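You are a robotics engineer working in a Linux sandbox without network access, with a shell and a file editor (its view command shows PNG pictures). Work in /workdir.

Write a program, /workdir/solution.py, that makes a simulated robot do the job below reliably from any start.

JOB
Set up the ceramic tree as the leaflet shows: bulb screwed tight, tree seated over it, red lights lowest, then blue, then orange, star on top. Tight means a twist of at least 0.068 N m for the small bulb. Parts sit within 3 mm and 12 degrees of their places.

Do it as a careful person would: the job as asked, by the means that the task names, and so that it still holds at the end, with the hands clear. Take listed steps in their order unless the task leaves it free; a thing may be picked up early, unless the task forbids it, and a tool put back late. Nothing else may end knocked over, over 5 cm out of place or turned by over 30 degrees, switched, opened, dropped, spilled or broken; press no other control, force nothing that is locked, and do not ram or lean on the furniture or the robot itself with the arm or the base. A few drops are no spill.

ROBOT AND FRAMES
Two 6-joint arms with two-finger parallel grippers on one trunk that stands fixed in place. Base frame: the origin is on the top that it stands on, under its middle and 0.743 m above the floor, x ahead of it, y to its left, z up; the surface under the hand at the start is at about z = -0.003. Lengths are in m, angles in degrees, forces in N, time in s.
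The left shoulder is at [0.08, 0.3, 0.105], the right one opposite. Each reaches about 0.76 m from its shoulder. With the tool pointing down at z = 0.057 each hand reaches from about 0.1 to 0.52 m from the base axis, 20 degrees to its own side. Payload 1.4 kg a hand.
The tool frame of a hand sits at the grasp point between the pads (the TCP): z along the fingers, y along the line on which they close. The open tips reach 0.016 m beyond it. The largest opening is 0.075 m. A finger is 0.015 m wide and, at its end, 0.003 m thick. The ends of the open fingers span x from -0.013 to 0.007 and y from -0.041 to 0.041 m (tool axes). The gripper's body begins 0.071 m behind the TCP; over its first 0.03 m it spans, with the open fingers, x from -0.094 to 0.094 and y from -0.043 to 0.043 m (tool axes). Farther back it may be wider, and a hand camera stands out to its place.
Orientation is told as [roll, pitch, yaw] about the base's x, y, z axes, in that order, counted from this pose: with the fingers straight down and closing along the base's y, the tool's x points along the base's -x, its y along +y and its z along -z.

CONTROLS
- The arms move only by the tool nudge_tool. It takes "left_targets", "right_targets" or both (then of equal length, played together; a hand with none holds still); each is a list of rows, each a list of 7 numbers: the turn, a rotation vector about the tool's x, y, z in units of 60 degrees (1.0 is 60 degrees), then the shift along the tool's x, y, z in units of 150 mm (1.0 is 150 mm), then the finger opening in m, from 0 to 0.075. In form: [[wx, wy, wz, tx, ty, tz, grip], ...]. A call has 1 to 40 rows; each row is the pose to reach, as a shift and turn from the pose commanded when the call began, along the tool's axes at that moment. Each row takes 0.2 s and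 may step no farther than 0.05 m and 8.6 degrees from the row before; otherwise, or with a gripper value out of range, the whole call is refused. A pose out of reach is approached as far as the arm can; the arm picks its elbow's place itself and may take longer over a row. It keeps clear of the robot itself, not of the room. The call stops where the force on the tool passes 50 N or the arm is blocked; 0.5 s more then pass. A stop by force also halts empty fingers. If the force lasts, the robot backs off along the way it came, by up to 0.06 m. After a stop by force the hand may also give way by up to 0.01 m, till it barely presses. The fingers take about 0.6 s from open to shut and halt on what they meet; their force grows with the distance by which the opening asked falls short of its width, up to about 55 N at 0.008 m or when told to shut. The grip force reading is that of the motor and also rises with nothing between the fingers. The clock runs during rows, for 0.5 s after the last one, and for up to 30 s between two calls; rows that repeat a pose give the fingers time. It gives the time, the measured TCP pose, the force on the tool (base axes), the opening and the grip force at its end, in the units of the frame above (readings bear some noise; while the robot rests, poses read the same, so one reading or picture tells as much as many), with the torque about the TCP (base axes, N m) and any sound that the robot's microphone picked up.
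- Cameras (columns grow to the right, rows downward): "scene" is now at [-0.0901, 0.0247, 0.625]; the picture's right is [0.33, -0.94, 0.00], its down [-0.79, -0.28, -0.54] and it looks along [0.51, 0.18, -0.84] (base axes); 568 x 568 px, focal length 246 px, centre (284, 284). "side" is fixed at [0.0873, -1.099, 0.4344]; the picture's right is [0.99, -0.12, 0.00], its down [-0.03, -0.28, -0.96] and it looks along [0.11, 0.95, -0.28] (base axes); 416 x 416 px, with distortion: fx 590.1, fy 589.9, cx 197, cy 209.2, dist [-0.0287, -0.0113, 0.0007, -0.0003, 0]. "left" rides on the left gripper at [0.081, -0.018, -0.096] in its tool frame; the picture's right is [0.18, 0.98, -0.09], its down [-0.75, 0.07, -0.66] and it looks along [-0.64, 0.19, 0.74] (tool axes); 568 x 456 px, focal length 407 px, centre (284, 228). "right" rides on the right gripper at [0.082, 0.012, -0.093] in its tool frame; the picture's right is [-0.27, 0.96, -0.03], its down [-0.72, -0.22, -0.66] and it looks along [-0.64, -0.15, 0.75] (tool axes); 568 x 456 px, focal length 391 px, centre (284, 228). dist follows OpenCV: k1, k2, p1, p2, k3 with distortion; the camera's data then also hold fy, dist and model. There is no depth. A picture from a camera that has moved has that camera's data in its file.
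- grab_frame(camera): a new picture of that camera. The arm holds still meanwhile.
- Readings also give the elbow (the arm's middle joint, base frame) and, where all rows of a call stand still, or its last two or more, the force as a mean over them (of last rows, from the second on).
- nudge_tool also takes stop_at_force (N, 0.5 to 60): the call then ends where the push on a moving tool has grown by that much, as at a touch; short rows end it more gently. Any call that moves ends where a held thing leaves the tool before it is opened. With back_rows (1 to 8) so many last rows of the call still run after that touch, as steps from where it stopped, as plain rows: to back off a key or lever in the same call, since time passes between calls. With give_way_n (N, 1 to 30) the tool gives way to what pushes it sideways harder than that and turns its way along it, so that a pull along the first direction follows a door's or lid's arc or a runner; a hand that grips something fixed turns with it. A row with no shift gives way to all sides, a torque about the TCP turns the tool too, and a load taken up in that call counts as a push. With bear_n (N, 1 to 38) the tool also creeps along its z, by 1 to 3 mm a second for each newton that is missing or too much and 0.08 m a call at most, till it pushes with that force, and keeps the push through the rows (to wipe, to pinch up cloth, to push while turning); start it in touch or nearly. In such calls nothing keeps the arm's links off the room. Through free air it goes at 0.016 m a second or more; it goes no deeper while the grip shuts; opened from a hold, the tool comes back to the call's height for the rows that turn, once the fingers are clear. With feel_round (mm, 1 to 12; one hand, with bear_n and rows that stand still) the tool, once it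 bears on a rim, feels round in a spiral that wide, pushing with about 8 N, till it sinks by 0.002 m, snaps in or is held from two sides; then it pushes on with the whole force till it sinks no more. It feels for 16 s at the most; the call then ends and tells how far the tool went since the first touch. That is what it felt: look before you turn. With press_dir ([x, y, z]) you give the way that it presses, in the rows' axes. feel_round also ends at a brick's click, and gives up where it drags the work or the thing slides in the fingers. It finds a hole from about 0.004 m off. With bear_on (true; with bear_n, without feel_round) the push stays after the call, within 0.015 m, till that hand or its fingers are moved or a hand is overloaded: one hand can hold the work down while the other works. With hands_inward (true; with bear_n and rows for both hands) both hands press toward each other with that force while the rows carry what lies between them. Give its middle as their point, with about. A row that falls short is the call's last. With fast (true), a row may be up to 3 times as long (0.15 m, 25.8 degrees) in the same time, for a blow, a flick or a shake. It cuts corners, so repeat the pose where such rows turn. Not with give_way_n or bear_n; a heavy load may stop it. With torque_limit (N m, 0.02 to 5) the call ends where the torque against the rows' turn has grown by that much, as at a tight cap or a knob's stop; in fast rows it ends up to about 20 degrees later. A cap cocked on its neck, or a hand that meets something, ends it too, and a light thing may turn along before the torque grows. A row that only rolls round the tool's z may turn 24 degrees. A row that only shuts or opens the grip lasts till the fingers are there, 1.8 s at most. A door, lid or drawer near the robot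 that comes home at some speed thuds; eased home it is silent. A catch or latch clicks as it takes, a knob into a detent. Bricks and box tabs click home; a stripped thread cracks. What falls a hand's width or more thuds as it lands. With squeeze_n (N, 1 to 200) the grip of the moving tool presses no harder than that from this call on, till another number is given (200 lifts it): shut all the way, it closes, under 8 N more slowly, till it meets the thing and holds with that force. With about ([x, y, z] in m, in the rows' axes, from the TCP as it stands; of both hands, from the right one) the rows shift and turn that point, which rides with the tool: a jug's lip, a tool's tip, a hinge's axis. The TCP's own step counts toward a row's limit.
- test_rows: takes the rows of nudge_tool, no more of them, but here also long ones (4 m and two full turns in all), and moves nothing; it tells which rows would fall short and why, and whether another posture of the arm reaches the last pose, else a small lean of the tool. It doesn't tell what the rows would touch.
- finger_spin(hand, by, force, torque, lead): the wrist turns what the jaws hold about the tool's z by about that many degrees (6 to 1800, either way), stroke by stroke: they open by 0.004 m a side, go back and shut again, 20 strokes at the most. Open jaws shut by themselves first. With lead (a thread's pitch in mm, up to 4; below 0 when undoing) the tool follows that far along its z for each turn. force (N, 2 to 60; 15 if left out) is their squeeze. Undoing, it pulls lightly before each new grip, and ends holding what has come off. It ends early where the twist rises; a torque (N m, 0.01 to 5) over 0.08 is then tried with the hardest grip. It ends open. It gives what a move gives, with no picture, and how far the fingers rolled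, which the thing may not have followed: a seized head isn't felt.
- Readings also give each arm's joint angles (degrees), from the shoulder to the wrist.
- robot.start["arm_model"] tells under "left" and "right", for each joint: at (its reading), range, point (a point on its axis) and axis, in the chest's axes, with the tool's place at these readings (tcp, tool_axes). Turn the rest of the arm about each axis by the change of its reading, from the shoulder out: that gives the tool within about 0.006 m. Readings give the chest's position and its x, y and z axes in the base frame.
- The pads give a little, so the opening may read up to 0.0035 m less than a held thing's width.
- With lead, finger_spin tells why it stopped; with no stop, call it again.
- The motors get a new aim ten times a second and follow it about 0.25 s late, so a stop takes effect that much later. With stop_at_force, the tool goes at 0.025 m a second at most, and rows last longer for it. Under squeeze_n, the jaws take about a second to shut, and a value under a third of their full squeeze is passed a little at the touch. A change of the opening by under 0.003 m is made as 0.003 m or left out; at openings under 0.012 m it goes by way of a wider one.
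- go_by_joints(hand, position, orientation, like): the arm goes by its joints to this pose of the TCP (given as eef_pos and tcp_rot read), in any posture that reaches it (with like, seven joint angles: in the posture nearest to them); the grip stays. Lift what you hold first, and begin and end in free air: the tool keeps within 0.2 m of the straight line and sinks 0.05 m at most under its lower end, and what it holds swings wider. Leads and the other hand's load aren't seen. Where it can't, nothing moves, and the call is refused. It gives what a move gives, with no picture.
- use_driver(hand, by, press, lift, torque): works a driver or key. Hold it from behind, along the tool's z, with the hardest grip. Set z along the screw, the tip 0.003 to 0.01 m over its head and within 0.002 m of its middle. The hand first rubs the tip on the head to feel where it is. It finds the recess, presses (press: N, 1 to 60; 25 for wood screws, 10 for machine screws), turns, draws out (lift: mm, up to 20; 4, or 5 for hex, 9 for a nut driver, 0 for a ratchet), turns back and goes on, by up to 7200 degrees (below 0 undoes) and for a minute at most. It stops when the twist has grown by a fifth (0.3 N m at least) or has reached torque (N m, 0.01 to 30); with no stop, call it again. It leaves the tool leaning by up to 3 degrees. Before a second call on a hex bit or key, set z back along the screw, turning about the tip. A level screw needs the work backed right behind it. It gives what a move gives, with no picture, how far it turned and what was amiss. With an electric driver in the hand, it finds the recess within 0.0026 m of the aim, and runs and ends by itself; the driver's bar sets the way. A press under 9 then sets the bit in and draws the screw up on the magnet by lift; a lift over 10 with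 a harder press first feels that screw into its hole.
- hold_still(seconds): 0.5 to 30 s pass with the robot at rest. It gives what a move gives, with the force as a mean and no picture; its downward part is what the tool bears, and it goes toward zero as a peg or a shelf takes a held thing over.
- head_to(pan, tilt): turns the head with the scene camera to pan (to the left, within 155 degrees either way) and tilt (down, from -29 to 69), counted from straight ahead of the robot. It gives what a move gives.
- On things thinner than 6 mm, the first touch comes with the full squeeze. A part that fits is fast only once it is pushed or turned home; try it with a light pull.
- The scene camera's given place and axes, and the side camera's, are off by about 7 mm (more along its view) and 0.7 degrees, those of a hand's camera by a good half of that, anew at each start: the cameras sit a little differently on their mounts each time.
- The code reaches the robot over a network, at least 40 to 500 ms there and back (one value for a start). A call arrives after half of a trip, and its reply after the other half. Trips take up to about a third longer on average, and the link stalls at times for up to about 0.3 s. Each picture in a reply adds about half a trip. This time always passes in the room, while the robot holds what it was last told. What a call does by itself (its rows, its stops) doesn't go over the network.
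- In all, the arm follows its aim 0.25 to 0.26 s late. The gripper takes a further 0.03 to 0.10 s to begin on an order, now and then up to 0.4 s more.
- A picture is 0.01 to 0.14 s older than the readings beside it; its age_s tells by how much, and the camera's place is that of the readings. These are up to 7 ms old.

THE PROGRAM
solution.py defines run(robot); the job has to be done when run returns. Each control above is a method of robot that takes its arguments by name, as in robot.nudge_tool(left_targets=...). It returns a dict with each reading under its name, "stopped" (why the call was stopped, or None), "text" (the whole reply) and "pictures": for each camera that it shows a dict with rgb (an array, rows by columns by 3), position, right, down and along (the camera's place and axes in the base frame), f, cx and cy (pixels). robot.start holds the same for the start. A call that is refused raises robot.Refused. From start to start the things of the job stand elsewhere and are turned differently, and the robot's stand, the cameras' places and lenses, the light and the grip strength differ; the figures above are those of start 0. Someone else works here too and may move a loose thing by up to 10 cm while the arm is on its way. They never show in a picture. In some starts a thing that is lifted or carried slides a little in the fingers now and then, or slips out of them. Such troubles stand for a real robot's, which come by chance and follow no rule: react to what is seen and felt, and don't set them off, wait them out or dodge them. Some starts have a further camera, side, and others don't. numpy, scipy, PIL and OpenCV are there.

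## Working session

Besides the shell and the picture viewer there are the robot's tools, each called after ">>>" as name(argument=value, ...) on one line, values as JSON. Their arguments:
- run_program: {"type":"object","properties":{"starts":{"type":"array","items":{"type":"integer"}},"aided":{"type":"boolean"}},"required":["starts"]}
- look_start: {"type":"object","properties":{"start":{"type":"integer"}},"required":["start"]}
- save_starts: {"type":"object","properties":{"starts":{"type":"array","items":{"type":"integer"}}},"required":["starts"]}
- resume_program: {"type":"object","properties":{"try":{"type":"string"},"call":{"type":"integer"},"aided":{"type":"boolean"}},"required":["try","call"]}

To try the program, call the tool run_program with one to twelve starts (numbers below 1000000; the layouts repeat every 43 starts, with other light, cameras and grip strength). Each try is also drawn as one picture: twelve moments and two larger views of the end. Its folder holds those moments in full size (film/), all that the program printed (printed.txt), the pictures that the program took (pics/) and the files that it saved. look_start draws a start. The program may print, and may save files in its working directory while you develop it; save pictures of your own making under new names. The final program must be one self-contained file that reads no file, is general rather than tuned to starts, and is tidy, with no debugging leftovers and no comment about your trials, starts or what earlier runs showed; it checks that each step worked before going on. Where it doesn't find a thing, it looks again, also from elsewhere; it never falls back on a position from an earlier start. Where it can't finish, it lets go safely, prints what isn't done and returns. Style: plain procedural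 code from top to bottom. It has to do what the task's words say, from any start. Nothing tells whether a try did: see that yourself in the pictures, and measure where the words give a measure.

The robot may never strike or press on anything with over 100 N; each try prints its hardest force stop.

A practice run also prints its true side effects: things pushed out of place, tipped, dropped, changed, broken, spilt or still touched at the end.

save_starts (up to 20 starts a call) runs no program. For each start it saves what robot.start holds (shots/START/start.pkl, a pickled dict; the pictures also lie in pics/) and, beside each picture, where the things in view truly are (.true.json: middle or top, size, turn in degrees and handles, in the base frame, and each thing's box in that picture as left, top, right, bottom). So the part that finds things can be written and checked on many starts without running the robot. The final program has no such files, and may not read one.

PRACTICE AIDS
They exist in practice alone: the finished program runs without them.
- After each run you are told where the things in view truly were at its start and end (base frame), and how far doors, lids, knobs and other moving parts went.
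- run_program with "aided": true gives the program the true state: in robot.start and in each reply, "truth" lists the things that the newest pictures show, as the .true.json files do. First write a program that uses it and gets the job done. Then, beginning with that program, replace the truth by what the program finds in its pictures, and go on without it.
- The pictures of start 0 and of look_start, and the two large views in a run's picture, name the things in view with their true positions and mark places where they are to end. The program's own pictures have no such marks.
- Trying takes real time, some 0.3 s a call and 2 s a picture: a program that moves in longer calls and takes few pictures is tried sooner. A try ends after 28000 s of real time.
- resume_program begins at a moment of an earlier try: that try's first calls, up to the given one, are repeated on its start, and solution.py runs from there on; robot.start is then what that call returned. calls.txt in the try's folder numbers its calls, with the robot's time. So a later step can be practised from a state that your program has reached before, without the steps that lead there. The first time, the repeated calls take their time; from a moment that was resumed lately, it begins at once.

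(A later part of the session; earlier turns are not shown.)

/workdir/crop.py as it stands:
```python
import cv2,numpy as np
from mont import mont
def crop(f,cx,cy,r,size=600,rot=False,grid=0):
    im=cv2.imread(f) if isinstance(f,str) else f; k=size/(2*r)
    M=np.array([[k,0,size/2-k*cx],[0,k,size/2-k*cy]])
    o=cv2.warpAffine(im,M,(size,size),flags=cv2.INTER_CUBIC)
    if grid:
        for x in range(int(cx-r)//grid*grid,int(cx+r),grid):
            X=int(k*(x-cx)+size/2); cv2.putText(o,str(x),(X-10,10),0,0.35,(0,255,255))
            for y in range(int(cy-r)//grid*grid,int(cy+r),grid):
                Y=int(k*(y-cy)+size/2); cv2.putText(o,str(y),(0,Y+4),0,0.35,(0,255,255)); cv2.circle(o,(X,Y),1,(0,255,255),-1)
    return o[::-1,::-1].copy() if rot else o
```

```bash
cd /workdir && cat src/d_plan.py src/e_edges.py
```

```text
# ---------------------------------------------------------------- keeping clear
# The arm is a set of balls; the room is a list of rods, boxes and upright cones.

def row_of_balls(a, b, radius, count):
    return np.c_[np.linspace(a, b, count), np.full(count, radius)]


ARM_BALLS = {
    1: row_of_balls((0, 0, 0.11), (0, 0, 0.264), 0.052, 4),
    2: np.r_[row_of_balls((-0.06, 0, 0.05), (-0.06, 0, 0.2), 0.04, 5), [(-0.06, 0, 0.245, 0.05)]],
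    3: np.array([(0, 0, 0.035, 0.04), (-0.065, 0, 0.074, 0.046), (-0.05, 0, 0.04, 0.036)]),
    5: np.r_[row_of_balls((0, 0, -0.005), (0, 0, 0.065), 0.039, 4), [(-0.035, 0, 0.068, 0.027)],
             [(x, y, 0.094, 0.022) for x in (-0.039, -0.013, 0.013, 0.039) for y in (-0.03, 0, 0.03)]],
}
# One finger as balls in mm: x, distance from the pad, z, radius.
FINGER_BALLS = MM * np.array([
    (5, 1.5, 14, 2.2), (1.5, 1.5, 14, 2.2), (-2, 1.5, 14, 2.2), (4.5, 2, 9, 2.8), (-1, 2, 9, 2.8), (-6.5, 2, 9, 2.8),
    (4, 2.7, 3, 3.5), (-4, 2.7, 3, 3.5), (-11, 2.7, 3, 3.5), (3, 3.7, -4, 4.7), (-7, 3.7, -4, 4.7),
    (-16, 3.7, -4, 4.7), (2, 5, -13, 6.5), (-10, 5, -13, 6.5), (-22, 5, -13, 6.5), (1, 7, -24, 9),
    (-15, 7, -24, 9), (-30, 7, -24, 9), (-2, 9.5, -38, 12), (-24, 9.5, -38, 12), (-44, 9.5, -38, 12),
    (-4, 12, -55, 16), (-32, 12, -55, 16), (-62, 12, -53, 17), (-84, 12, -59, 18)])


def hand_balls(hand, opening):
    """Balls for the fingers, the camera and its stalk, in the tool's frame."""
    finger = FINGER_BALLS + (0, opening / 2, 0, 0)
    case = point_of(S.mount[hand], (0, 0, -0.015))
    stalk = row_of_balls((0, case[1] / 3, -0.12), case, 0.015, 5)[:-1]
    return np.r_[finger, finger * (1, -1, 1, 1), stalk, [(*case, 0.027)]]


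def robot_balls(hand, q, opening, load=None):
    """Centres (..., n, 3) and radii of the balls of an arm and of what it holds."""
    frames = links(hand, q)
    groups = [(frames[k], balls) for k, balls in ARM_BALLS.items()] + [(frames[6], hand_balls(hand, opening))]
    if load is not None:
        groups.append((frames[6], load))
    return (np.concatenate([carry(T, balls[:, :3]) for T, balls in groups], -2),
            np.concatenate([balls[:, 3] for _, balls in groups]))


def rod(a, b, radius):
    a, b = np.asarray(a, float), np.asarray(b, float)
    return "rod", (a + b) / 2, np.linalg.norm(b - a) / 2 + radius, (a, b, radius)


def box(T, half):
    return "box", T[:3, 3], np.linalg.norm(half), (inv(T), np.asarray(half, float))


def cone(foot, height, r_low, r_high):
    return "cone", foot + UP * height / 2, np.hypot(height / 2, max(r_low, r_high)), (foot, height, r_low, r_high)


def distance_to(solid, p):
    kind, _, _, size = solid
    if kind == "rod":
        a, b, radius = size
        t = np.clip((p - a) @ (b - a) / ((b - a) @ (b - a) + 1e-12), 0, 1)
        return np.linalg.norm(p - a - t[:, None] * (b - a), axis=1) - radius
    if kind == "box":
        out = np.abs(carry(size[0], p)) - size[1]
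        return np.linalg.norm(np.maximum(out, 0), axis=1) + np.minimum(out.max(1), 0)
    foot, height, r_low, r_high = size
    r, z = np.hypot(p[:, 0] - foot[0], p[:, 1] - foot[1]) - r_low, p[:, 2] - foot[2]
    dr = r_high - r_low
    t = np.clip((r * dr + z * height) / (dr * dr + height * height), 0, 1)
    side = np.hypot(r - t * dr, z - t * height)
    top, bottom = np.hypot(np.maximum(r - dr, 0), z - height), np.hypot(np.maximum(r, 0), z)
    inside = (z > 0) & (z < height) & (r < dr * z / height)
    return np.minimum(side, np.minimum(top, bottom)) * np.where(inside, -1, 1)


def clearance(hand, q, solids, opening, load=None, table_slack=0.0, far=0.03):
    """The least gap (up to far) between the arm at each posture and the solids or the table."""
    centres, radii = robot_balls(hand, np.atleast_2d(q), opening, load)
    count = len(centres)
    p, r = centres.reshape(-1, 3), np.tile(radii, count)
    gap = np.minimum(p[:, 2] - table_height() + table_slack - r, far)
    for solid in solids:
        middle, reach = solid[1], solid[2] + far
        near = np.flatnonzero(np.abs(p[:, 2] - middle[2]) < reach + r)
        near = near[((p[near] - middle) ** 2).sum(1) < (reach + r[near]) ** 2]
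        if len(near):
            gap[near] = np.minimum(gap[near], distance_to(solid, p[near]) - r[near])
    own = len(ARM_BALLS[1]) + len(ARM_BALLS[2]) + len(ARM_BALLS[3])
    trunk = np.concatenate([centres[:, :3], np.broadcast_to(shoulder(hand) - UP * 0.01, (count, 1, 3))], 1)
    between = np.linalg.norm(centres[:, own:, None] - trunk[:, None], axis=-1).min(2) - radii[own:] - 0.062
    return np.minimum(gap.reshape(count, -1).min(1), between.min(1))


def robot_solids(hand):
    """The parts of the robot that this arm has to keep clear of."""
    other = OTHER[hand]
    frames = links(other, true_joints(other))
    solids = [rod((0.03, 0, 0), (0.03, 0, 0.06), 0.065), rod((0.02, 0, 0.06), (-0.13, 0, 0.62), 0.045),
              rod((-0.11, 0, 0.62), (-0.11, 0, 0.66), 0.09)]
    for side in SIDE:
        solids.append(box(shift(0.06, shoulder(side)[1], 0), (0.04, 0.102, 0.021)))
    solids.append(rod(shoulder(other) - UP * 0.08, shoulder(other), 0.075))
    for k, a, b, radius in [(1, (0, 0, 0), (0, 0, 0.264), 0.065), (2, (-0.05, 0, 0.03), (-0.06, 0, 0.245), 0.06),
                            (3, (-0.06, 0, 0.07), (0, 0, 0.06), 0.06), (5, (0, 0, 0), (0, 0, 0.1), 0.085),
                            (6, (0, -0.035, -0.005), (0, 0.035, -0.005), 0.04),
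                            (6, (0, 0, -0.115), (0.09, 0, -0.11), 0.05)]:
        solids.append(rod(point_of(frames[k], a), point_of(frames[k], b), radius))
    return solids


REACH = np.array([0.45, 0.45, 0.4, 0.27, 0.2, 0.14])  # how far the hand goes for a radian of each joint


def between_postures(a, b, step):
    count = int(np.ceil(np.linalg.norm((b - a) * REACH) / step)) + 1
    return np.linspace(a, b, max(count, 2))


def find_way(hand, start, goal, solids, opening, load=None, margin=0.016):
    """A list of postures from start to goal along which the arm keeps clear."""
    ends = clearance(hand, np.array([start, goal]), solids, opening, load)

    def is_free(a, b):
        for step in (0.06, 0.012):
            q = between_postures(a, b, step)
            need = np.full(len(q), margin)
            for end, gap in zip((start, goal), ends):
                need = np.minimum(need, gap - 0.002 + 0.15 * np.linalg.norm((q - end) * REACH, axis=1))
            if (clearance(hand, q, solids, opening, load) < need).any():
                return False
        return True

    def length(a, b):
        return np.linalg.norm((a - b) * (REACH + 0.15), axis=-1)

    if is_free(start, goal):
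        return [start, goal]
    from_start, to_goal = [], []
    for spread in (0.12, 0.25, 0.45, 0.7):
        share = S.random.uniform(-0.1, 1.1, (150, 1)) + S.random.normal(0, spread / 2, (150, 6))
        vias = start + np.clip(share, 0, 1) * (goal - start) + S.random.normal(0, spread * 0.6, (150, 6))
        vias[:, 1:3] -= S.random.uniform(0, spread * 1.3, (150, 2))
        vias = vias[joint_room(vias) > 2 * DEG]
        vias = vias[clearance(hand, vias, solids, opening, load) > margin + 0.006] if len(vias) else vias
        for via in vias[np.argsort(length(start, vias) + length(vias, goal))][:25]:
            first, second = is_free(start, via), is_free(via, goal)
            if first and second:
                return [start, via, goal]
            if first:
                from_start.append(via)
            if second:
                to_goal.append(via)
        pairs = sorted(((a, b) for a in from_start for b in to_goal),
                       key=lambda v: length(start, v[0]) + length(*v) + length(v[1], goal))
        for a, b in pairs[:40]:
            if is_free(a, b):
                return [start, a, b, goal]
    raise Trouble("no free way for the %s arm" % hand)


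# ---------------------------------------------------------------- fitting shapes to pictures

# Weights on log red, green and blue that make a colour stand out from what is round it.
STANDS_OUT = {"white": (0.5, -0.1, 0.6), "dark": (-0.35, -0.35, -0.3), "red": (1, -1, 0), "blue": (-1, 0.1, 0.9),
              "orange": (1.1, -0.5, -0.6), "yellow": (0.2, 0.8, -1), "green": (-1, 0.6, -0.3),
              "brass": (0.5, 0.2, -1), "wood": (1.5, -1, -0.5), "crease": (1.6, 1.6, 1.6)}


def make_view(picture):
    rgb = np.asarray(picture["rgb"], np.float32)
    return SimpleNamespace(rgb=rgb, log=np.log(cv2.GaussianBlur(rgb, (0, 0), 0.7) + 14), f=picture["f"],
                           middle=np.array([picture["cx"], picture["cy"]]) - 0.5)


def pixels(view, points):
    """Where points in the camera's frame lie in its picture."""
    return points[..., :2] / np.maximum(points[..., 2:], 1e-3) * view.f + view.middle


def rays(view, uv):
    uv = (np.asarray(uv, float) - view.middle) / view.f
    return unit(np.concatenate([uv, np.ones(uv.shape[:-1] + (1,))], -1))


def in_picture(view, uv, border=3):
    return ((uv > border) & (uv < np.array(view.rgb.shape[1::-1]) - 1 - border)).all(-1)


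def sample(image, uv):
    uv = uv.astype(np.float32)
    flat = uv.reshape(len(uv), -1, 2)
    values = cv2.remap(image, flat, None, cv2.INTER_LINEAR, borderMode=cv2.BORDER_REPLICATE)
    return values.reshape(uv.shape[:-1] + image.shape[2:])


def ray_entry(part, eye, points, pad):
    """Where the rays from eye (0) through points (1) enter a convex part; inf where they miss."""
    entry = np.full(len(points), np.inf)
    off = np.linalg.norm(np.cross(unit(points - eye), part.middle - eye), axis=1)
    near = np.flatnonzero(off < part.radius + pad)
    a = part.planes[:, :3] @ eye + part.planes[:, 3] - pad
    slope = (points[near] - eye) @ part.planes[:, :3].T + 1e-12
    t = -a / slope
    enter, leave = np.where(slope < 0, t, 0).max(1), np.where(slope > 0, t, np.inf).min(1)
    entry[near] = np.where(enter < leave, enter, np.inf)
    return entry


def outline(view, parts, T, others=(), spacing=3.0):
    """The visible edge points of a shape that T carries into the camera's frame.

    others lists what may hide it, each as (parts, T, margin)."""
    points, normals, owner = [np.zeros((0, 3))], [np.zeros((0, 2))], [np.zeros(0, int)]
    for k, part in enumerate(parts):
        corners = part.corners[carry(T, part.corners)[:, 2] > 0.03]
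        if not part.weight or len(corners) < 3:
            continue
        uv = pixels(view, carry(T, corners))
        a = cv2.convexHull(uv.astype(np.float32), returnPoints=False)[:, 0]
        b = np.roll(a, -1)
        side = uv[b] - uv[a]
        length = np.linalg.norm(side, axis=1) + 1e-9
        ends = np.cumsum(length)
        count = int(np.clip(ends[-1] / spacing, 10, 40 + min(ends[-1], 3000) / 12))
        at = (np.arange(count) + 0.5) / count * ends[-1]
        e = np.searchsorted(ends, at)
        share = ((ends[e] - at) / length[e])[:, None]
        points.append(corners[a[e]] * share + corners[b[e]] * (1 - share))
        normals.append(unit(side[e][:, ::-1] * (1, -1)))
        owner.append(np.full(count, k))
    points, normals, owner = np.concatenate(points), np.concatenate(normals), np.concatenate(owner)
    seen = carry(T, points)
    beside = seen + np.c_[normals, np.zeros(len(seen))] * seen[:, 2:] / view.f
    keep = in_picture(view, pixels(view, seen))
    eye, own_beside = inv(T)[:3, 3], carry(inv(T), beside)
    colours = np.array([part.colour for part in parts])[owner]
    for k, part in enumerate(parts):
        if part.planes is not None:
            entry = ray_entry(part, eye, own_beside, 0.0)
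            keep &= (owner == k) | ~((entry < 0.992) | (np.isfinite(entry) & (colours == part.colour)))
    for other_parts, other_T, pad in others:
        eye, there = inv(other_T)[:3, 3], carry(inv(other_T), beside)
        for part in other_parts:
            if part.planes is not None:
                entry = ray_entry(part, eye, there, pad)
                keep &= ~((entry < 0.99) | (np.isfinite(entry) & (colours == part.colour) & (colours != "white")))
    owner = owner[keep]
    return SimpleNamespace(points=points[keep], normals=normals[keep], owner=owner,
                           mix=np.array([STANDS_OUT[part.colour] for part in parts], np.float32)[owner],
                           reverse=np.array([part.reverse for part in parts])[owner],
                           weight=np.array([part.weight for part in parts])[owner])


def edge_strength(view, edges, uv):
    """How well the picture at uv (n, ..., 2) shows each edge, from 0 to 1."""
    spread = (slice(None),) + (None,) * (uv.ndim - 2)
    step = 1.3 * edges.normals[spread]
    fall = ((sample(view.log, uv - step) - sample(view.log, uv + step)) * edges.mix[spread]).sum(-1)
    fall = np.maximum(fall, -fall * edges.reverse[spread])
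    return fall / (np.abs(fall) + 0.15)


def pixel_slopes(view, T, points):
    """The pixels of a shape's points, and how they change with a small move of the shape."""
    moved = pixels(view, carry(T @ small_move(np.eye(7, 6, -1) * 1e-5), points))
    return moved[0], np.moveaxis(moved[1:] - moved[0], 0, -1) / 1e-5


def rough_fit(view, edges, T, doubt):
    """The move within the doubt that lays the outline best on the picture, to a pixel or two."""
    uv, J = pixel_slopes(view, T, edges.points)
    whole = J.mean(0)
    spread = whole @ doubt @ whole.T + 0.1 * np.eye(2)
    gain = doubt @ whole.T @ inv(spread)
    draws = np.random.default_rng(0).normal(size=(300, 6)) * np.linspace(0, 1.2, 300)[:, None] ** 0.4
    bends = draws @ np.linalg.cholesky(doubt).T @ (np.eye(6) - gain @ whole).T
    rank = np.arange(len(uv)) - np.searchsorted(edges.owner, edges.owner)
    starts = np.flatnonzero(rank % 12 == 0)
    slopes = np.add.reduceat(J, starts) / np.diff(np.r_[starts, len(uv)])[:, None, None]
    cells = np.clip(np.round(np.einsum("gij,kj->kgi", slopes, bends) / 2), -7, 7).astype(int)
    cells, first = np.unique(cells, axis=0, return_index=True)
    reach, extra = int(np.clip(1.5 * np.sqrt(spread.diagonal().max()), 2, 24)), np.abs(cells).max()
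    line = 2.0 * np.arange(-reach - extra, reach + extra + 1)
    moves = np.stack(np.meshgrid(line, line, indexing="ij"), -1)
    strength = edge_strength(view, edges, uv[:, None, None] + moves) * edges.weight[:, None, None]
    maps = np.add.reduceat(strength, starts) / edges.weight.sum()
    windows = np.lib.stride_tricks.sliding_window_view(maps, (2 * reach + 1,) * 2, (1, 2))
    moves = moves[extra:len(line) - extra, extra:len(line) - extra]
    scores = sum(windows[g, cells[:, g, 0] + extra, cells[:, g, 1] + extra] for g in range(len(starts)))
    scores -= 0.004 * (((moves @ inv(spread)) * moves).sum(-1) + 0.3 * (draws[first] ** 2).sum(1)[:, None, None])
    k, i, j = np.unravel_index(scores.argmax(), scores.shape)
    return bends[first[k]] + gain @ moves[i, j]


def find_edges(view, edges, T, reach):
    """For each outline point, how far outward its edge lies in the picture, and how clear it is."""
    uv = pixels(view, carry(T, edges.points))
    n = edges.normals
    along = n[:, ::-1] * (1, -1)
    across = np.array([-1.0, 0, 1])[:, None, None] * along[:, None, None]
    offsets = np.arange(-reach, reach + 0.1, 0.5)
    strength = edge_strength(view, edges, uv[:, None, None] + across + offsets[:, None] * n[:, None, None]).mean(1)
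    strength /= 1.001 - strength
    peak = (strength * np.exp(-0.5 * (offsets / reach) ** 2)).argmax(1)
    offset, clear = offsets[peak], strength[np.arange(len(uv)), peak]
    clear = np.where((peak > 0) & (peak < len(offsets) - 1), clear, 0)
    window = np.linspace(-2.5, 2.5, 11)
    for _ in range(2):
        line = uv[:, None, None] + across + (offset[:, None, None] + window)[..., None] * n[:, None, None]
        colour = sample(view.rgb, line).mean(1)
        inner, outer = colour[:, :2].mean(1), colour[:, -2:].mean(1)
        change = inner - outer
        grey = unit(inner + outer + 1)
        way = change - 0.7 * grey * (change * grey).sum(1, keepdims=True)
        share = ((colour - outer[:, None]) * way[:, None]).sum(-1) / ((change * way).sum(1)[:, None] + 1e-3)
        offset = offset + np.clip(0.5 * share[:, 1:-1].sum(1) - 2.25, -1, 1)
    return (uv * n).sum(1) + offset, np.clip((clear - 0.25) / 0.9, 0, 1)


def fit_shape(view, parts, T, doubt, others=()):
    """Fits a shape's pose in the camera's frame, from T with covariance doubt (a move in the shape's frame).

    Gives the pose, what the picture alone says about it, and the share of the outline that was found."""
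    edges = outline(view, parts, T, others)
    if len(edges.points) < 12:
        return None
    prior = np.zeros((7, 7))
    prior[:6, :6], prior[6, 6] = inv(doubt), 1 / 0.25 ** 2
    x = np.r_[rough_fit(view, edges, T, doubt), 0]  # the move, and how many pixels too wide bright things look
    for search, noise in ((5.0, 2.5), (3.5, 1.2), (2.5, 0.7), (2.0, 0.5)):
        edges = outline(view, parts, T @ small_move(x), others)
        if len(edges.points) < 12:
            return None
        found, clear = find_edges(view, edges, T @ small_move(x), search)
        for _ in range(4):
            uv, J = pixel_slopes(view, T @ small_move(x), edges.points)
            J = np.c_[(J * edges.normals[..., None]).sum(1), np.sign(edges.mix.sum(1) + 0.1)]
            miss = found - (uv * edges.normals).sum(1) - x[6] * J[:, 6]
            weight = edges.weight * clear / (1 + (miss / noise) ** 2) ** 2
            told = J.T @ (J * weight[:, None])
            x += np.linalg.solve(told + prior, J.T @ (weight * miss) - prior @ x)
    told[6, 6] += prior[6, 6]
    told = told[:6, :6] - np.outer(told[:6, 6], told[6, :6]) / told[6, 6]
    hit = (clear > 0.15) & (np.abs(miss) < 1.2)
    return SimpleNamespace(pose=T @ small_move(x), move=x[:6], told=told, pull=(told + prior[:6, :6]) @ x[:6],
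                           share=edges.weight @ hit / edges.weight.sum(), count=edges.weight @ hit,
                           surprise=x[:6] @ prior[:6, :6] @ x[:6], edges=edges, hit=hit, found=found, clear=clear, wide=x[6])
```

```bash
cd /workdir && cat dev_shapes.py dv.py dev_collect.py; cat P.json; ls /tmp/*.pkl
```

```text
def lathe(profile, at=(0, 0, 0), count=32):
    a = np.arange(count) * 2 * np.pi / count
    return np.concatenate([np.c_[r * np.cos(a), r * np.sin(a), np.full(count, z)] for r, z in profile]) + at
def part(corners, colour, weight=1.0, reverse=0.0, solid=True):
    corners = np.asarray(corners, float) * MM
    middle = (corners.min(0) + corners.max(0)) / 2
    planes = np.unique(ConvexHull(corners).equations.round(7), axis=0) if solid and FULL[0] else None
    return SimpleNamespace(corners=corners, colour=colour, weight=weight, reverse=reverse, planes=planes, middle=middle, radius=np.linalg.norm(corners - middle, axis=1).max())
FULL=[True]
def square(hx,hy,z,n=2):
    t=np.linspace(-1,1,n)[:-1]; o=np.ones(n-1)
    return np.c_[hx*np.r_[t,o,-t,-o],hy*np.r_[-o,t,o,-t],np.full(4*n-4,z)]
P0=dict(
 tree=dict(r0=69.3,r1=55.9,r2=41.4,z0=23.2,z1=66.9,z2=110.3,cr=7.3,ch=10,mr=4.2,sr=9.6,sh=24,top=187,hr=4.0),
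 base=dict(r0=61.5,z0=5,r1=58,z1=10,r2=51,z2=12,r3=47,z3=28,b0=22,b1=20,zb=37,rr=9.5,top=43),
 board=dict(hx=88.5,hy=95.5,h=16,dx=42.5,y0=-63.5,dy=42.5,hr=3.2),
 peg=dict(r0=1.6,sr=2.9,sl=12,ra=6.3,rb=6.5,rc=6.4,rd=5.7,re=4.3,rf=2.7,rt=0.9,top=39),
 bulb=dict(r0=3,sr=5.8,sl=15,ra=6.0,rb=9,rc=10.7,rd=11,re=10,rf=7.8,rg=5.2,rt=2.0,top=54.4),
 star=dict(cr=6.2,zc=38,R=24,r=11,t=5.5),
 finger=dict(xa=6.5,xb=-4,ta=2.5,xc=7,xd=-22,tb=7,zb=-5,xe=8,tc=20,ya=0,yb=0,yc=0,zt=16,xf=-60,td=18,te=7,tf=2.5))
def shape(name,p):
    p=SimpleNamespace(**p); L=[]
    if name=='tree':
        for tier,(r,z) in enumerate([(p.r0,p.z0),(p.r1,p.z1),(p.r2,p.z2)]):
            for k in range(4):
                a=(90*k+45*(tier!=1))*DEG; at=(r*np.cos(a),r*np.sin(a),z)
                L+=[part(lathe([(p.cr,-p.ch),(p.cr,0)],at),'white',reverse=0.4),part(lathe([(p.mr,0)],at),'dark',0.6,solid=False)]
        L+=[part(lathe([(p.sr,p.top-p.sh),(p.sr,p.top)]),'green',0.7,reverse=0.3),part(lathe([(p.hr,p.top)]),'dark',0.4,solid=False)]
        L+=[part(lathe(pr,count=12),'green',0) for pr in ([(58,2),(30,50)],[(46,46),(20,94)],[(33,90),(13,136)],[(20,134),(9,162)])]
    if name=='base':
        L=[part(lathe([(p.r0,0),(p.r0,p.z0),(p.r1,p.z1)],count=64),'white',reverse=0.4),part(lathe([(p.r2,p.z2),(p.r3,p.z3)],count=64),'white',reverse=0.4),
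           part(np.r_[square(p.b0,p.b0,p.z3),square(p.b1,p.b1,p.zb)],'crease',0.5,reverse=0.5),part(lathe([(p.rr,p.zb),(p.rr,p.top)]),'brass')]
    if name=='board':
        L=[part(np.r_[square(p.hx,p.hy,0,8),square(p.hx,p.hy,p.h,8)],'wood')]
        L+=[part(lathe([(p.hr,p.h)],((i-1.5)*p.dx,p.y0+j*p.dy,0),16),'dark',solid=False) for i in range(4) for j in range(3)]
    if name in('red','blue','orange'):
        L=[part(lathe([(p.r0,0),(p.sr-0.4,0.9),(p.sr,2.2),(p.sr,p.sl)]),name),part(lathe([(p.ra,p.sl),(p.rb,17),(p.rc,22),(p.rd,27),(p.re,32),(p.rf,36),(p.rt,p.top)]),name)]
    if name=='bulb':
        L=[part(lathe([(p.r0,0),(p.sr,3),(p.sr,p.sl)]),'brass',0.5),part(lathe([(p.ra,p.sl),(p.rb,22),(p.rc,28),(p.rd,33),(p.re,39),(p.rf,45),(p.rg,50),(p.rt,p.top)]),'white',reverse=0.3)]
    if name=='star':
        L=[part(lathe([(1.6,0),(2.9,2),(2.9,12)]),'yellow'),part(lathe([(p.cr,12),(p.cr,30)]),'yellow')]
        for k in range(5):
            pts=[(p.R,72*k),(p.r,72*k+36),(p.r,72*k-36),(p.r*0.9,72*k+180)]
            L.append(part([(r*np.sin(a*DEG),y,p.zc+r*np.cos(a*DEG)) for r,a in pts for y in(-p.t,p.t)],'yellow'))
    return L
def fingers(p,w):
    p=SimpleNamespace(**p); L=[]
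    mid=[(p.xc,p.yb,p.zb),(p.xd,p.yb,p.zb),(p.xc,p.tb,p.zb),(p.xd,p.te,p.zb)]
    for s in (1,-1):
        f=lambda c:(np.array(c,float)+(0,w/2/MM,0))*(1,s,1)
        L+=[part(f([(p.xa,p.ya,p.zt),(p.xb,p.ya,p.zt),(p.xa,p.ta,p.zt),(p.xb,p.tf,p.zt)]+mid),'dark'),
            part(f(mid+[(p.xe,p.yc,-48),(p.xe,p.tc,-48),(p.xf,p.yc,-40),(p.xf,p.td,-40)]),'dark',0.3),
            part(f([(x,y,z) for x,z in [(p.xe,-48),(9,-64),(-94,-64),(-94,-50),(-60,-40)] for y in(0,23)]),'dark',0)]
    return L+[part(np.r_[square(53,max(43,w/2/MM+25),-59),square(53,43,-85)]+(-42,0,0),'dark',0)]
import pickle,json,os,sys
exec(''.join(open(f).read() for f in ['src/a_head.py','src/b_kin.py','src/e_edges.py','dev_shapes.py']))
from crop import crop,mont
np.set_printoptions(precision=2,suppress=True,linewidth=220)
if os.path.exists('P.json'):
    for k,v in json.load(open('P.json')).items(): P0[k].update(v)
def cam_pose(c):
    T=shift(*c['position']); T[:3,:3]=Rotation.from_matrix(np.array([c['right'],c['down'],c['along']]).T).as_matrix(); return T
def rpose(r,h):
    T=shift(*r[h+'_eef_pos']); T[:3,:3]=Rotation.from_euler('xyz',r[h+'_tcp_rot'],degrees=True).as_matrix()@np.diag([-1.,1,-1]); return T
def draw(view,fits,k=2,centre=None,r=None,size=450):
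    im=np.ascontiguousarray((255*(view.rgb[...,::-1]/255)**0.75).astype(np.uint8))
    if centre is None: o=cv2.resize(im,None,fx=k,fy=k,interpolation=cv2.INTER_CUBIC); m=lambda u:(u+0.5)*k-0.5
    else: o=crop(im,*centre,r,size); k=size/2/r; m=lambda u:(u-centre)*k+size/2
    for f in fits:
        if f is None: continue
        for u,h in zip(m(pixels(view,carry(f.pose,f.edges.points))),f.hit): cv2.circle(o,tuple((u*16).astype(int)),14,(0,255,0) if h else (255,0,255),-1,cv2.LINE_AA,4)
    return o
def zoom(view,f,size=450,txt=''):
    u=pixels(view,carry(f.pose,f.edges.points)); o=draw(view,[f],centre=(u.min(0)+u.max(0))/2,r=np.ptp(u,axis=0).max()/2+12,size=size)
    cv2.putText(o,f'{txt} {f.share:.2f} n{f.count:.0f} s{f.surprise:.0f}',(3,14),0,0.45,(0,255,255)); return o
import pickle,time
def table_height(): return S.tz
def true_joints(h): return joints_for(h,read_pose(h))
def read_pose(h):
    T=shift(*S.reply[h+'_eef_pos']); T[:3,:3]=Rotation.from_euler('xyz',S.reply[h+'_tcp_rot'],degrees=True).as_matrix()@np.diag([-1.,1,-1]); return T
def cam_pose(c):
    T=shift(*c['position']); T[:3,:3]=Rotation.from_matrix(np.array([c['right'],c['down'],c['along']]).T).as_matrix(); return T
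def follow(h,way,grip,still=3):
    P=[]
    for a,b in zip(way,way[1:]):
        n=1
        while True:
            T=tool_at(h,np.linspace(a,b,n+1)); d=move_size(inv(T[:-1])@T[1:])
            if np.linalg.norm(d[:,:3],axis=1).max()<0.045 and np.linalg.norm(d[:,3:],axis=1).max()<8*DEG: break
            n+=1
        P+=list(T[1:])
    P+=[P[-1]]*still
    for i in range(0,len(P),18):
        d=move_size(inv(S.cmd[h])@np.array(P[i:i+18]))
        S.reply=S.robot.nudge_tool(**{h+'_targets':np.c_[d[:,3:]/(60*DEG),d[:,:3]/0.15,np.full(len(d),grip)].tolist()})
        S.cmd[h]=P[i:i+18][-1]
        if S.reply['stopped'] or 'reach' in S.reply['text']:
            print('STOP',S.reply['stopped'],[l for l in S.reply['text'].split('\n') if 'reach' in l]); S.cmd[h]=read_pose(h); break
def go(h,q,solids,grip=0.075):
    follow(h,find_way(h,joints_for(h,S.cmd[h]),q,solids+robot_solids(h),0.075,margin=0.022),grip)
def snap(c):
    r=S.robot.grab_frame(camera=c); p=r['pictures'][c]
    S.log.append(dict(cam=c,pic=p,reply={k:v for k,v in S.reply.items() if k not in('pictures','text','truth')},cmd=dict(S.cmd),truth=r['truth']))
def run(robot):
    t0=time.time()
    S.robot=robot; S.reply=robot.start; S.random=np.random.default_rng(1); S.log=[]
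    S.cmd={h:read_pose(h) for h in SIDE}
    S.mount={h:inv(read_pose(h))@cam_pose(robot.start['pictures'][h]) for h in SIDE}
    tr=robot.start['truth']; g=lambda n:[t for t in tr if t['name']==n]
    base=g('tree base')[0]; tree=g('ceramic tree')[0]; S.tz=base['foot_top_z'][0]
    foot=lambda t:np.array([*t['centre'][:2],S.tz])
    small=[t for t in tr if t['name'] in('peg light','star','small bulb')]
    solids=[cone(foot(tree),0.2,0.085,0.015),cone(foot(base),0.045,0.065,0.05),box(shift(base['centre'][0]+0.34,0,0),(0.2,1,0.28)),box(shift(base['centre'][0]+0.5,0,0),(0.2,1,1))]
    S.all=solids+[rod(t['centre'],t['centre'],0.035) for t in small]
    park={h:np.array([25*SIDE[h],-40,100,50,0,0])*DEG for h in SIDE}
    for h in SIDE:
        q=true_joints(h); q2=q+np.array([0,-10,-15,0,0,0])*DEG; q2[3]=86*DEG; q2[1]-=15*DEG;q2[2]+=12*DEG
        follow(h,[q,q2,park[h]],0.075)
    snap('scene')
    for h in SIDE:
        for w in [0.075,0.04,0.013,0.0]:
            follow(h,[park[h],park[h]],w,5); snap(h)
        q=S.random.uniform(LOWEST,HIGHEST,(400000,6)); q[:,0]=S.random.uniform(-110,70,len(q))*DEG*SIDE[h]; q=q[joint_room(q)>3*DEG]
        C=tool_at(h,q)@S.mount[h]; Q=[]
        targets=[tree]*12+[base]*5+list(S.random.permutation(small))[:6]+g('star')*2+g('small bulb')*2
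        for t in targets:
            v=point_of(inv(C),np.array(t['centre'])); d=S.random.uniform(0.15,0.28) if t is tree else S.random.uniform(0.15,0.2)
            c=q[(np.hypot(v[:,0],v[:,1]+0.1*v[:,2])<0.22*v[:,2])&(v[:,2]>0.12)&(v[:,2]<d+0.05)&(C[:,2,2]<-0.5)]
            if not len(c): continue
            c=c[np.abs(joints_for(h,tool_at(h,c))-c).max(1)<1e-6]
            if not len(c): continue
            c=c[clearance(h,c,S.all+robot_solids(h),0.075)>0.025]
            if len(c): Q.append(c[S.random.integers(len(c))])
        cur=park[h]; print(h,len(Q))
        while Q:
            cur=Q.pop(int(np.argmin([np.abs(c-cur).max() for c in Q])))
            try: go(h,cur,S.all); snap(h)
            except Trouble as e: print('x',end='')
        go(h,park[h],S.all)
    pickle.dump((robot.start,S.log),open('log.pkl','wb')); print('real',time.time()-t0)
{"tree": {"r0": 71.34, "r1": 57.39, "r2": 42.34, "z0": 19.66, "z1": 64.72, "z2": 109.85, "cr": 7.78, "ch": 12.19, "mr": 3.74, "sr": 10.44, "sh": 23.71, "top": 187.0, "hr": 3.86}, "base": {"r0": 62.09, "z0": 3.58, "r1": 57.87, "z1": 9.72, "r2": 51.35, "z2": 12.07, "r3": 46.94, "z3": 25.25, "b0": 22.06, "b1": 19.56, "zb": 34.71, "rr": 10.57, "top": 38.84}, "board": {"hx": 87.85, "hy": 94.89, "h": 15.17, "dx": 41.91, "y0": -62.94, "dy": 41.93, "hr": 2.79}, "peg": {"r0": 1.06, "sr": 2.34, "sl": 11.28, "ra": 5.69, "rb": 6.2, "rc": 6.23, "rd": 5.71, "re": 4.49, "rf": 2.86, "rt": 1.23, "top": 38.79}, "bulb": {"r0": 3.0, "sr": 6.61, "sl": 15.1, "ra": 6.12, "rb": 8.66, "rc": 10.88, "rd": 11.07, "re": 10.3, "rf": 8.37, "rg": 5.98, "rt": 3.77, "top": 53.27}, "star": {"cr": 5.54, "zc": 38.52, "R": 23.22, "r": 10.21, "t": 5.79}, "finger": {"xa": 6.5, "xb": -4, "ta": 2.5, "xc": 7, "xd": -22, "tb": 7, "zb": -5, "xe": 8, "tc": 20, "ya":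 0, "yb": 0, "yc": 0, "zt": 16, "xf": -60, "td": 18, "te": 7, "tf": 2.5}}/tmp/ba.pkl
/tmp/fits.pkl
```

```bash
cd /workdir && cat fit_all.py ba.py fake.py mont.py crop.py; cp /tmp/ba.pkl /tmp/fits.pkl /workdir/ ; ls runs runs/008_start13 | head -60
```

```text
from dv import *
import time
SH={n:shape(n,P0['peg' if n in('red','blue','orange') else n]) for n in ['tree','base','board','red','blue','orange','bulb','star']}
OUT=[]; WORLD={}
for run in sys.argv[1:]:
    st,L=pickle.load(open(f'runs/{run}/log.pkl','rb')); tr=st['truth']; g=lambda n:[t for t in tr if t['name']==n]
    s=g('ceramic tree')[0]['size'][2]/0.187; tz=g('tree base')[0]['foot_top_z'][0]; Sc=np.diag([s,s,s,1])
    O=[]
    for n,k in [('ceramic tree','tree'),('tree base','base'),('star','star'),('small bulb','bulb'),('peg light','peg')]:
        for t in g(n):
            T=shift(*t['centre'])@turn(2,t['yaw']*DEG)@turn(0,t['tilt']*DEG)@shift(0,0,-t['size'][2]/2)@Sc
            O.append([k,T])
    sc=make_view(L[0]['pic']); C=cam_pose(L[0]['pic'])
    # board from the things in its holes
    inb=np.array([T[:2,3] for k,T in O if k=='peg' and T[2,2]>0.8 and T[2,3]>tz+0.003]); star=[T for k,T in O if k=='star'][0][:2,3]
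    G=np.array([((i-1.5)*42.5,-63.5+j*42.5,0) for i in range(4) for j in range(3)])*MM
    c=[shift(*star,tz)@turn(2,a*DEG)@Sc@shift(-0.0212,-0.073,0) for a in np.arange(-180,180,0.25)]
    B=min(c,key=lambda T:np.linalg.norm(carry(T,G)[:,None,:2]-inb,axis=-1).min(0).sum()); O.append(['board',B])
    O.sort(key=lambda o:['board','base','tree','star','bulb','peg'].index(o[0]))
    WORLD[run]=(s,tz,O); prev=None
    for i,l in enumerate(L):
        h=l['cam']
        if h=='scene' or l['pic']['position'][2]>0.33 and l['pic']['along'][2]>-0.3: continue
        v=make_view(l['pic']); C=cam_pose(l['pic']); M=inv(rpose(l['reply'],h))@C
        F=(fingers(P0['finger'],0.075),inv(M),0.006); done=False
        for j,(k,T) in enumerate(O):
            oth=[F]+[(SH[k2 if k2!='peg' else 'red'],inv(C)@T2,-0.0005 if k2=='board' else 0.001) for k2,T2 in O if T2 is not T]
            X=inv(C)@T
            if not in_picture(v,pixels(v,point_of(X,(0,0,0.02))),-60 if j<3 else 10): continue
            if j>=3 and not done: continue
            J=move_size(inv(X)@small_move(np.eye(6)*1e-5)@X).T/1e-5
            D=J@np.diag(([0.002]*3+[0.008]*3) if done else ([0.006]*3+[0.035]*3))**2@J.T+np.diag([0.001]*3+[0.01 if j<3 else 0.06]*3)**2
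            fs=[(fit_shape(v,SH[n],Y,D,oth),n) for n in ([k] if k!='peg' else['red','blue','orange']) for Y in ([X] if T[2,2]>0.7 else [X,X@shift(0,0,0.039 if k=='peg' else 0.054)@turn(0,np.pi)])]
            fs=[f for f in fs if f[0]]
            if not fs: continue
            if k=='peg':
                def col(f):
                    c=sample(v.log,pixels(v,carry(f.pose,[(0,0,.02),(0,0,.026),(0,0,.03)]))[:,None])[:,0]; c=np.median(c,0)
                    return 'blue' if c[2]>c[0] else 'red' if (c[1]-c[2])<0.35*(c[0]-c[2]) else 'orange'
                fs=[f for f in fs if col(f[0])==f[1]] or fs
            f,n=max(fs,key=lambda f:f[0].count)
            if f.count<(60 if j<3 else 25): continue
            OUT.append(dict(run=run,i=i,h=h,j=j,name=n,f=f,view=v,C=cam_pose(l['pic']),reply=l['reply'],cmd=l['cmd'][h]))
            if not done and f.share>0.5 and f.count>90: C=T@inv(f.pose); done=True
pickle.dump((WORLD,OUT),open('/tmp/fits.pkl','wb'))
for n in SH: print(n,np.array([o['f'].share for o in OUT if o['name']==n])[:30])
from dv import *
W,O=pickle.load(open('/tmp/fits.pkl','rb'))
kind=lambda n:'peg' if n in('red','blue','orange') else n
O=[o for o in O if o['f'].share>0.5]
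FIX={('tree','top')}
idx={}
def slot(k,n):
    if k not in idx: idx[k]=np.arange(n)+sum(len(v) for v in idx.values())
    return idx[k]
CAM={}; OBJ={}; BIAS={}
for o in sorted(O,key=lambda o:-o['f'].count*(o['j']<3)):
    key=(o['run'],o['i']); T=W[o['run']][2][o['j']][1]
    if key not in CAM:
        if o['j']>=3: o['skip']=1; continue
        CAM[key]=T@inv(o['f'].pose)
    OBJ.setdefault((o['run'],o['j']),T if o['j']<3 else CAM[key]@o['f'].pose)
    slot(('c',)+key,6); slot(('o',o['run'],o['j']),6); slot(kind(o['name']),len(P0[kind(o['name'])])); slot(('b',o['run'],o['h']),1); BIAS[o['run'],o['h']]=0
O=[o for o in O if 'skip' not in o]
for it in range(int(sys.argv[1])):
    N=sum(len(v) for v in idx.values()); H=np.zeros((N,N)); g=np.zeros(N); FULL[0]=True
    SH={n:shape(n,P0[kind(n)]) for n in ['tree','base','board','red','blue','orange','bulb','star']}; FG=fingers(P0['finger'],0.075); FULL[0]=False
    DS={n:[shape(n,{**P0[kind(n)],k:v+0.01}) for k,v in P0[kind(n)].items()] for n in SH}; stats={}
    for o in O:
        key=(o['run'],o['i']); C=CAM[key]; T=OBJ[o['run'],o['j']]; X=inv(C)@T; v=o['view']; n=o['name']
        oth=[(FG,inv(o['C'])@rpose(o['reply'],o['h']),0.006)]+[(SH[k2 if k2!='peg' else 'red'],inv(C)@OBJ.get((o['run'],j),T2),-0.0005 if k2=='board' else 0.001) for j,(k2,T2) in enumerate(W[o['run']][2]) if j!=o['j']]
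        Y=X if it>1 else o['f'].pose
        e=outline(v,SH[n],Y,oth)
        if len(e.points)<10: continue
        found,clear=find_edges(v,e,Y,3.5 if it<5 else 2.5)
        def sup(parts,X):
            r=np.zeros(len(found))
            for k in np.unique(e.owner): m=e.owner==k; c=carry(X,parts[k].corners); r[m]=(e.normals[m]@pixels(v,c[c[:,2]>0.03]).T).max(1)
            return r
        nrm=lambda X:(pixels(v,carry(X,e.points))*e.normals).sum(-1)
        sg=np.sign(e.mix.sum(1)+0.1); r0=nrm(X); miss=found-r0-BIAS[o['run'],o['h']]*sg
        Jc=(nrm(inv(C@small_move(np.eye(6)*1e-5))@T)-r0).T/1e-5; Jo=(nrm(X@small_move(np.eye(6)*1e-5))-r0).T/1e-5
        s0=sup(SH[n],Y); Js=np.array([(sup(p,Y)-s0)/0.01 for p in DS[n]]).T
        if n=='board': Js[e.owner==0]=np.array([(pixels(v,carry(X,e.points*(1+0.01*np.array([(k==q)/P0[n][q] for q in('hx','hy','h')]))))*e.normals).sum(-1)-r0 for k in P0[n]]).T[e.owner==0]/0.01
        J=np.c_[Jc,Jo,Js,sg]; w=e.weight*clear/(1+(miss/(8 if it<2 else 2 if it<6 else 1))**2)**2
        ii=np.r_[idx[('c',)+key],idx['o',o['run'],o['j']],idx[kind(n)],idx['b',o['run'],o['h']]]
        H[np.ix_(ii,ii)]+=J.T@(J*w[:,None]); g[ii]+=J.T@(w*miss); hit=(clear>0.15)&(np.abs(miss)<1.2)
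        stats.setdefault(n,[]).append((hit.mean(),np.median(np.abs(miss[clear>0.15])) if hit.any() else 2)); o['Hc']=Jc.T@(Jc*w[:,None])
        if it>1: o['f'].pose=X; o['f'].edges=e; o['f'].hit=hit; o['f'].share=hit.mean()
    for k,ii in idx.items():
        if isinstance(k,str): H[ii,ii]+=[1e9 if (k,q) in FIX else 3 for q in P0[k]]
        elif k[0]=='c': H[ii,ii]+=1/np.array([0.01]*3+[0.05]*3)**2
        elif k[0]=='b': H[ii,ii]+=100; g[ii]-=100*BIAS[k[1:]]
        else:
            T0=W[k[1]][2][k[2]][1]; d=move_size(inv(T0)@OBJ[k[1:]]); wt=1/np.array([3e-4,3e-4,1e-5,1e-5,1e-5,0.006] if k[2]<3 else [0.01,0.01,0.01,0.1,0.1,0.1])**2
            H[ii,ii]+=wt; g[ii]-=wt*d*(k[2]<3)
    d=np.linalg.solve(H,g)
    for k,ii in idx.items():
        if isinstance(k,str):
            for q,x in zip(P0[k],d[ii]): P0[k][q]=round(P0[k][q]+float(np.clip(x,-1.5,1.5)),2)
        elif k[0]=='c': CAM[k[1:]]=CAM[k[1:]]@small_move(d[ii])
        elif k[0]=='b': BIAS[k[1:]]+=d[ii][0]
        else: OBJ[k[1:]]=OBJ[k[1:]]@small_move(d[ii])
print({n:np.mean(v,0).round(2).tolist() for n,v in stats.items()}); print(np.array(list(BIAS.values())))
for k,v in P0.items(): print(k,' '.join(f'{a}={b}' for a,b in v.items()))
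json.dump(P0,open('P.json','w')); pickle.dump((W,O),open('/tmp/fits.pkl','wb'))
pickle.dump((CAM,OBJ,W,[{k:v for k,v in o.items() if k not in('view','f')} for o in O]),open('/tmp/ba.pkl','wb'))
import pickle,json,sys,numpy as np,time
import solution as X
from scipy.spatial.transform import Rotation
class Fake:
    class Refused(Exception): pass
    def __init__(s,n):
        s.start=pickle.load(open(f'shots/{n}/start.pkl','rb')); s.start['truth']=json.load(open(f'shots/{n}/pics/000_scene.true.json'))['things']; s.r=dict(s.start); s.t=0
    def nudge_tool(s,**k):
        for h in X.SIDE:
            if h+'_targets' in k:
                r=np.array(k[h+'_targets'][-1]); s.t+=0.5+0.2*len(k[h+'_targets'])
                T=X.shift(*s.r[h+'_eef_pos']); T[:3,:3]=Rotation.from_euler('xyz',s.r[h+'_tcp_rot'],degrees=True).as_matrix()@np.diag([-1.,1,-1])
                T=T@X.small_move(np.r_[r[3:6]*.15,r[:3]*np.pi/3]); s.r=dict(s.r)
                s.r[h+'_eef_pos']=T[:3,3]; s.r[h+'_tcp_rot']=Rotation.from_matrix(T[:3,:3]@np.diag([-1.,1,-1])).as_euler('xyz',degrees=True)
        return s.r
    def grab_frame(s,camera): return s.start
f=Fake(int(sys.argv[1])); X.run(f); print(f.t)
import sys, cv2, numpy as np
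def mont(ims, cols):
    h=max(i.shape[0] for i in ims); w=max(i.shape[1] for i in ims)
    rows=(len(ims)+cols-1)//cols
    o=np.zeros((rows*h,cols*w,3),np.uint8)
    for k,i in enumerate(ims):
        r,c=divmod(k,cols); o[r*h:r*h+i.shape[0],c*w:c*w+i.shape[1]]=i
    return o
if __name__=='__main__':
    out=sys.argv[1]; cols=int(sys.argv[2]); sc=float(sys.argv[3])
    ims=[]
    for f in sys.argv[4:]:
        i=cv2.imread(f); i=cv2.resize(i,None,fx=sc,fy=sc,interpolation=cv2.INTER_CUBIC if sc>1 else cv2.INTER_AREA)
        cv2.putText(i,f[-30:],(3,12),0,0.4,(0,255,255),1); ims.append(i)
    cv2.imwrite(out,mont(ims,cols))
import cv2,numpy as np
from mont import mont
def crop(f,cx,cy,r,size=600,rot=False,grid=0):
    im=cv2.imread(f) if isinstance(f,str) else f; k=size/(2*r)
    M=np.array([[k,0,size/2-k*cx],[0,k,size/2-k*cy]])
    o=cv2.warpAffine(im,M,(size,size),flags=cv2.INTER_CUBIC)
    if grid:
        for x in range(int(cx-r)//grid*grid,int(cx+r),grid):
            X=int(k*(x-cx)+size/2); cv2.putText(o,str(x),(X-10,10),0,0.35,(0,255,255))
            for y in range(int(cy-r)//grid*grid,int(cy+r),grid):
                Y=int(k*(y-cy)+size/2); cv2.putText(o,str(y),(0,Y+4),0,0.35,(0,255,255)); cv2.circle(o,(X,Y),1,(0,255,255),-1)
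    return o[::-1,::-1].copy() if rot else o
runs:
003_start0
004_start2
005_start2
006_start2
007_start13
007_start26
007_start4
008_start13
008_start26
008_start4

runs/008_start13:
calls.txt
film
film.png
log.pkl
pics
printed.txt
solution.py
```

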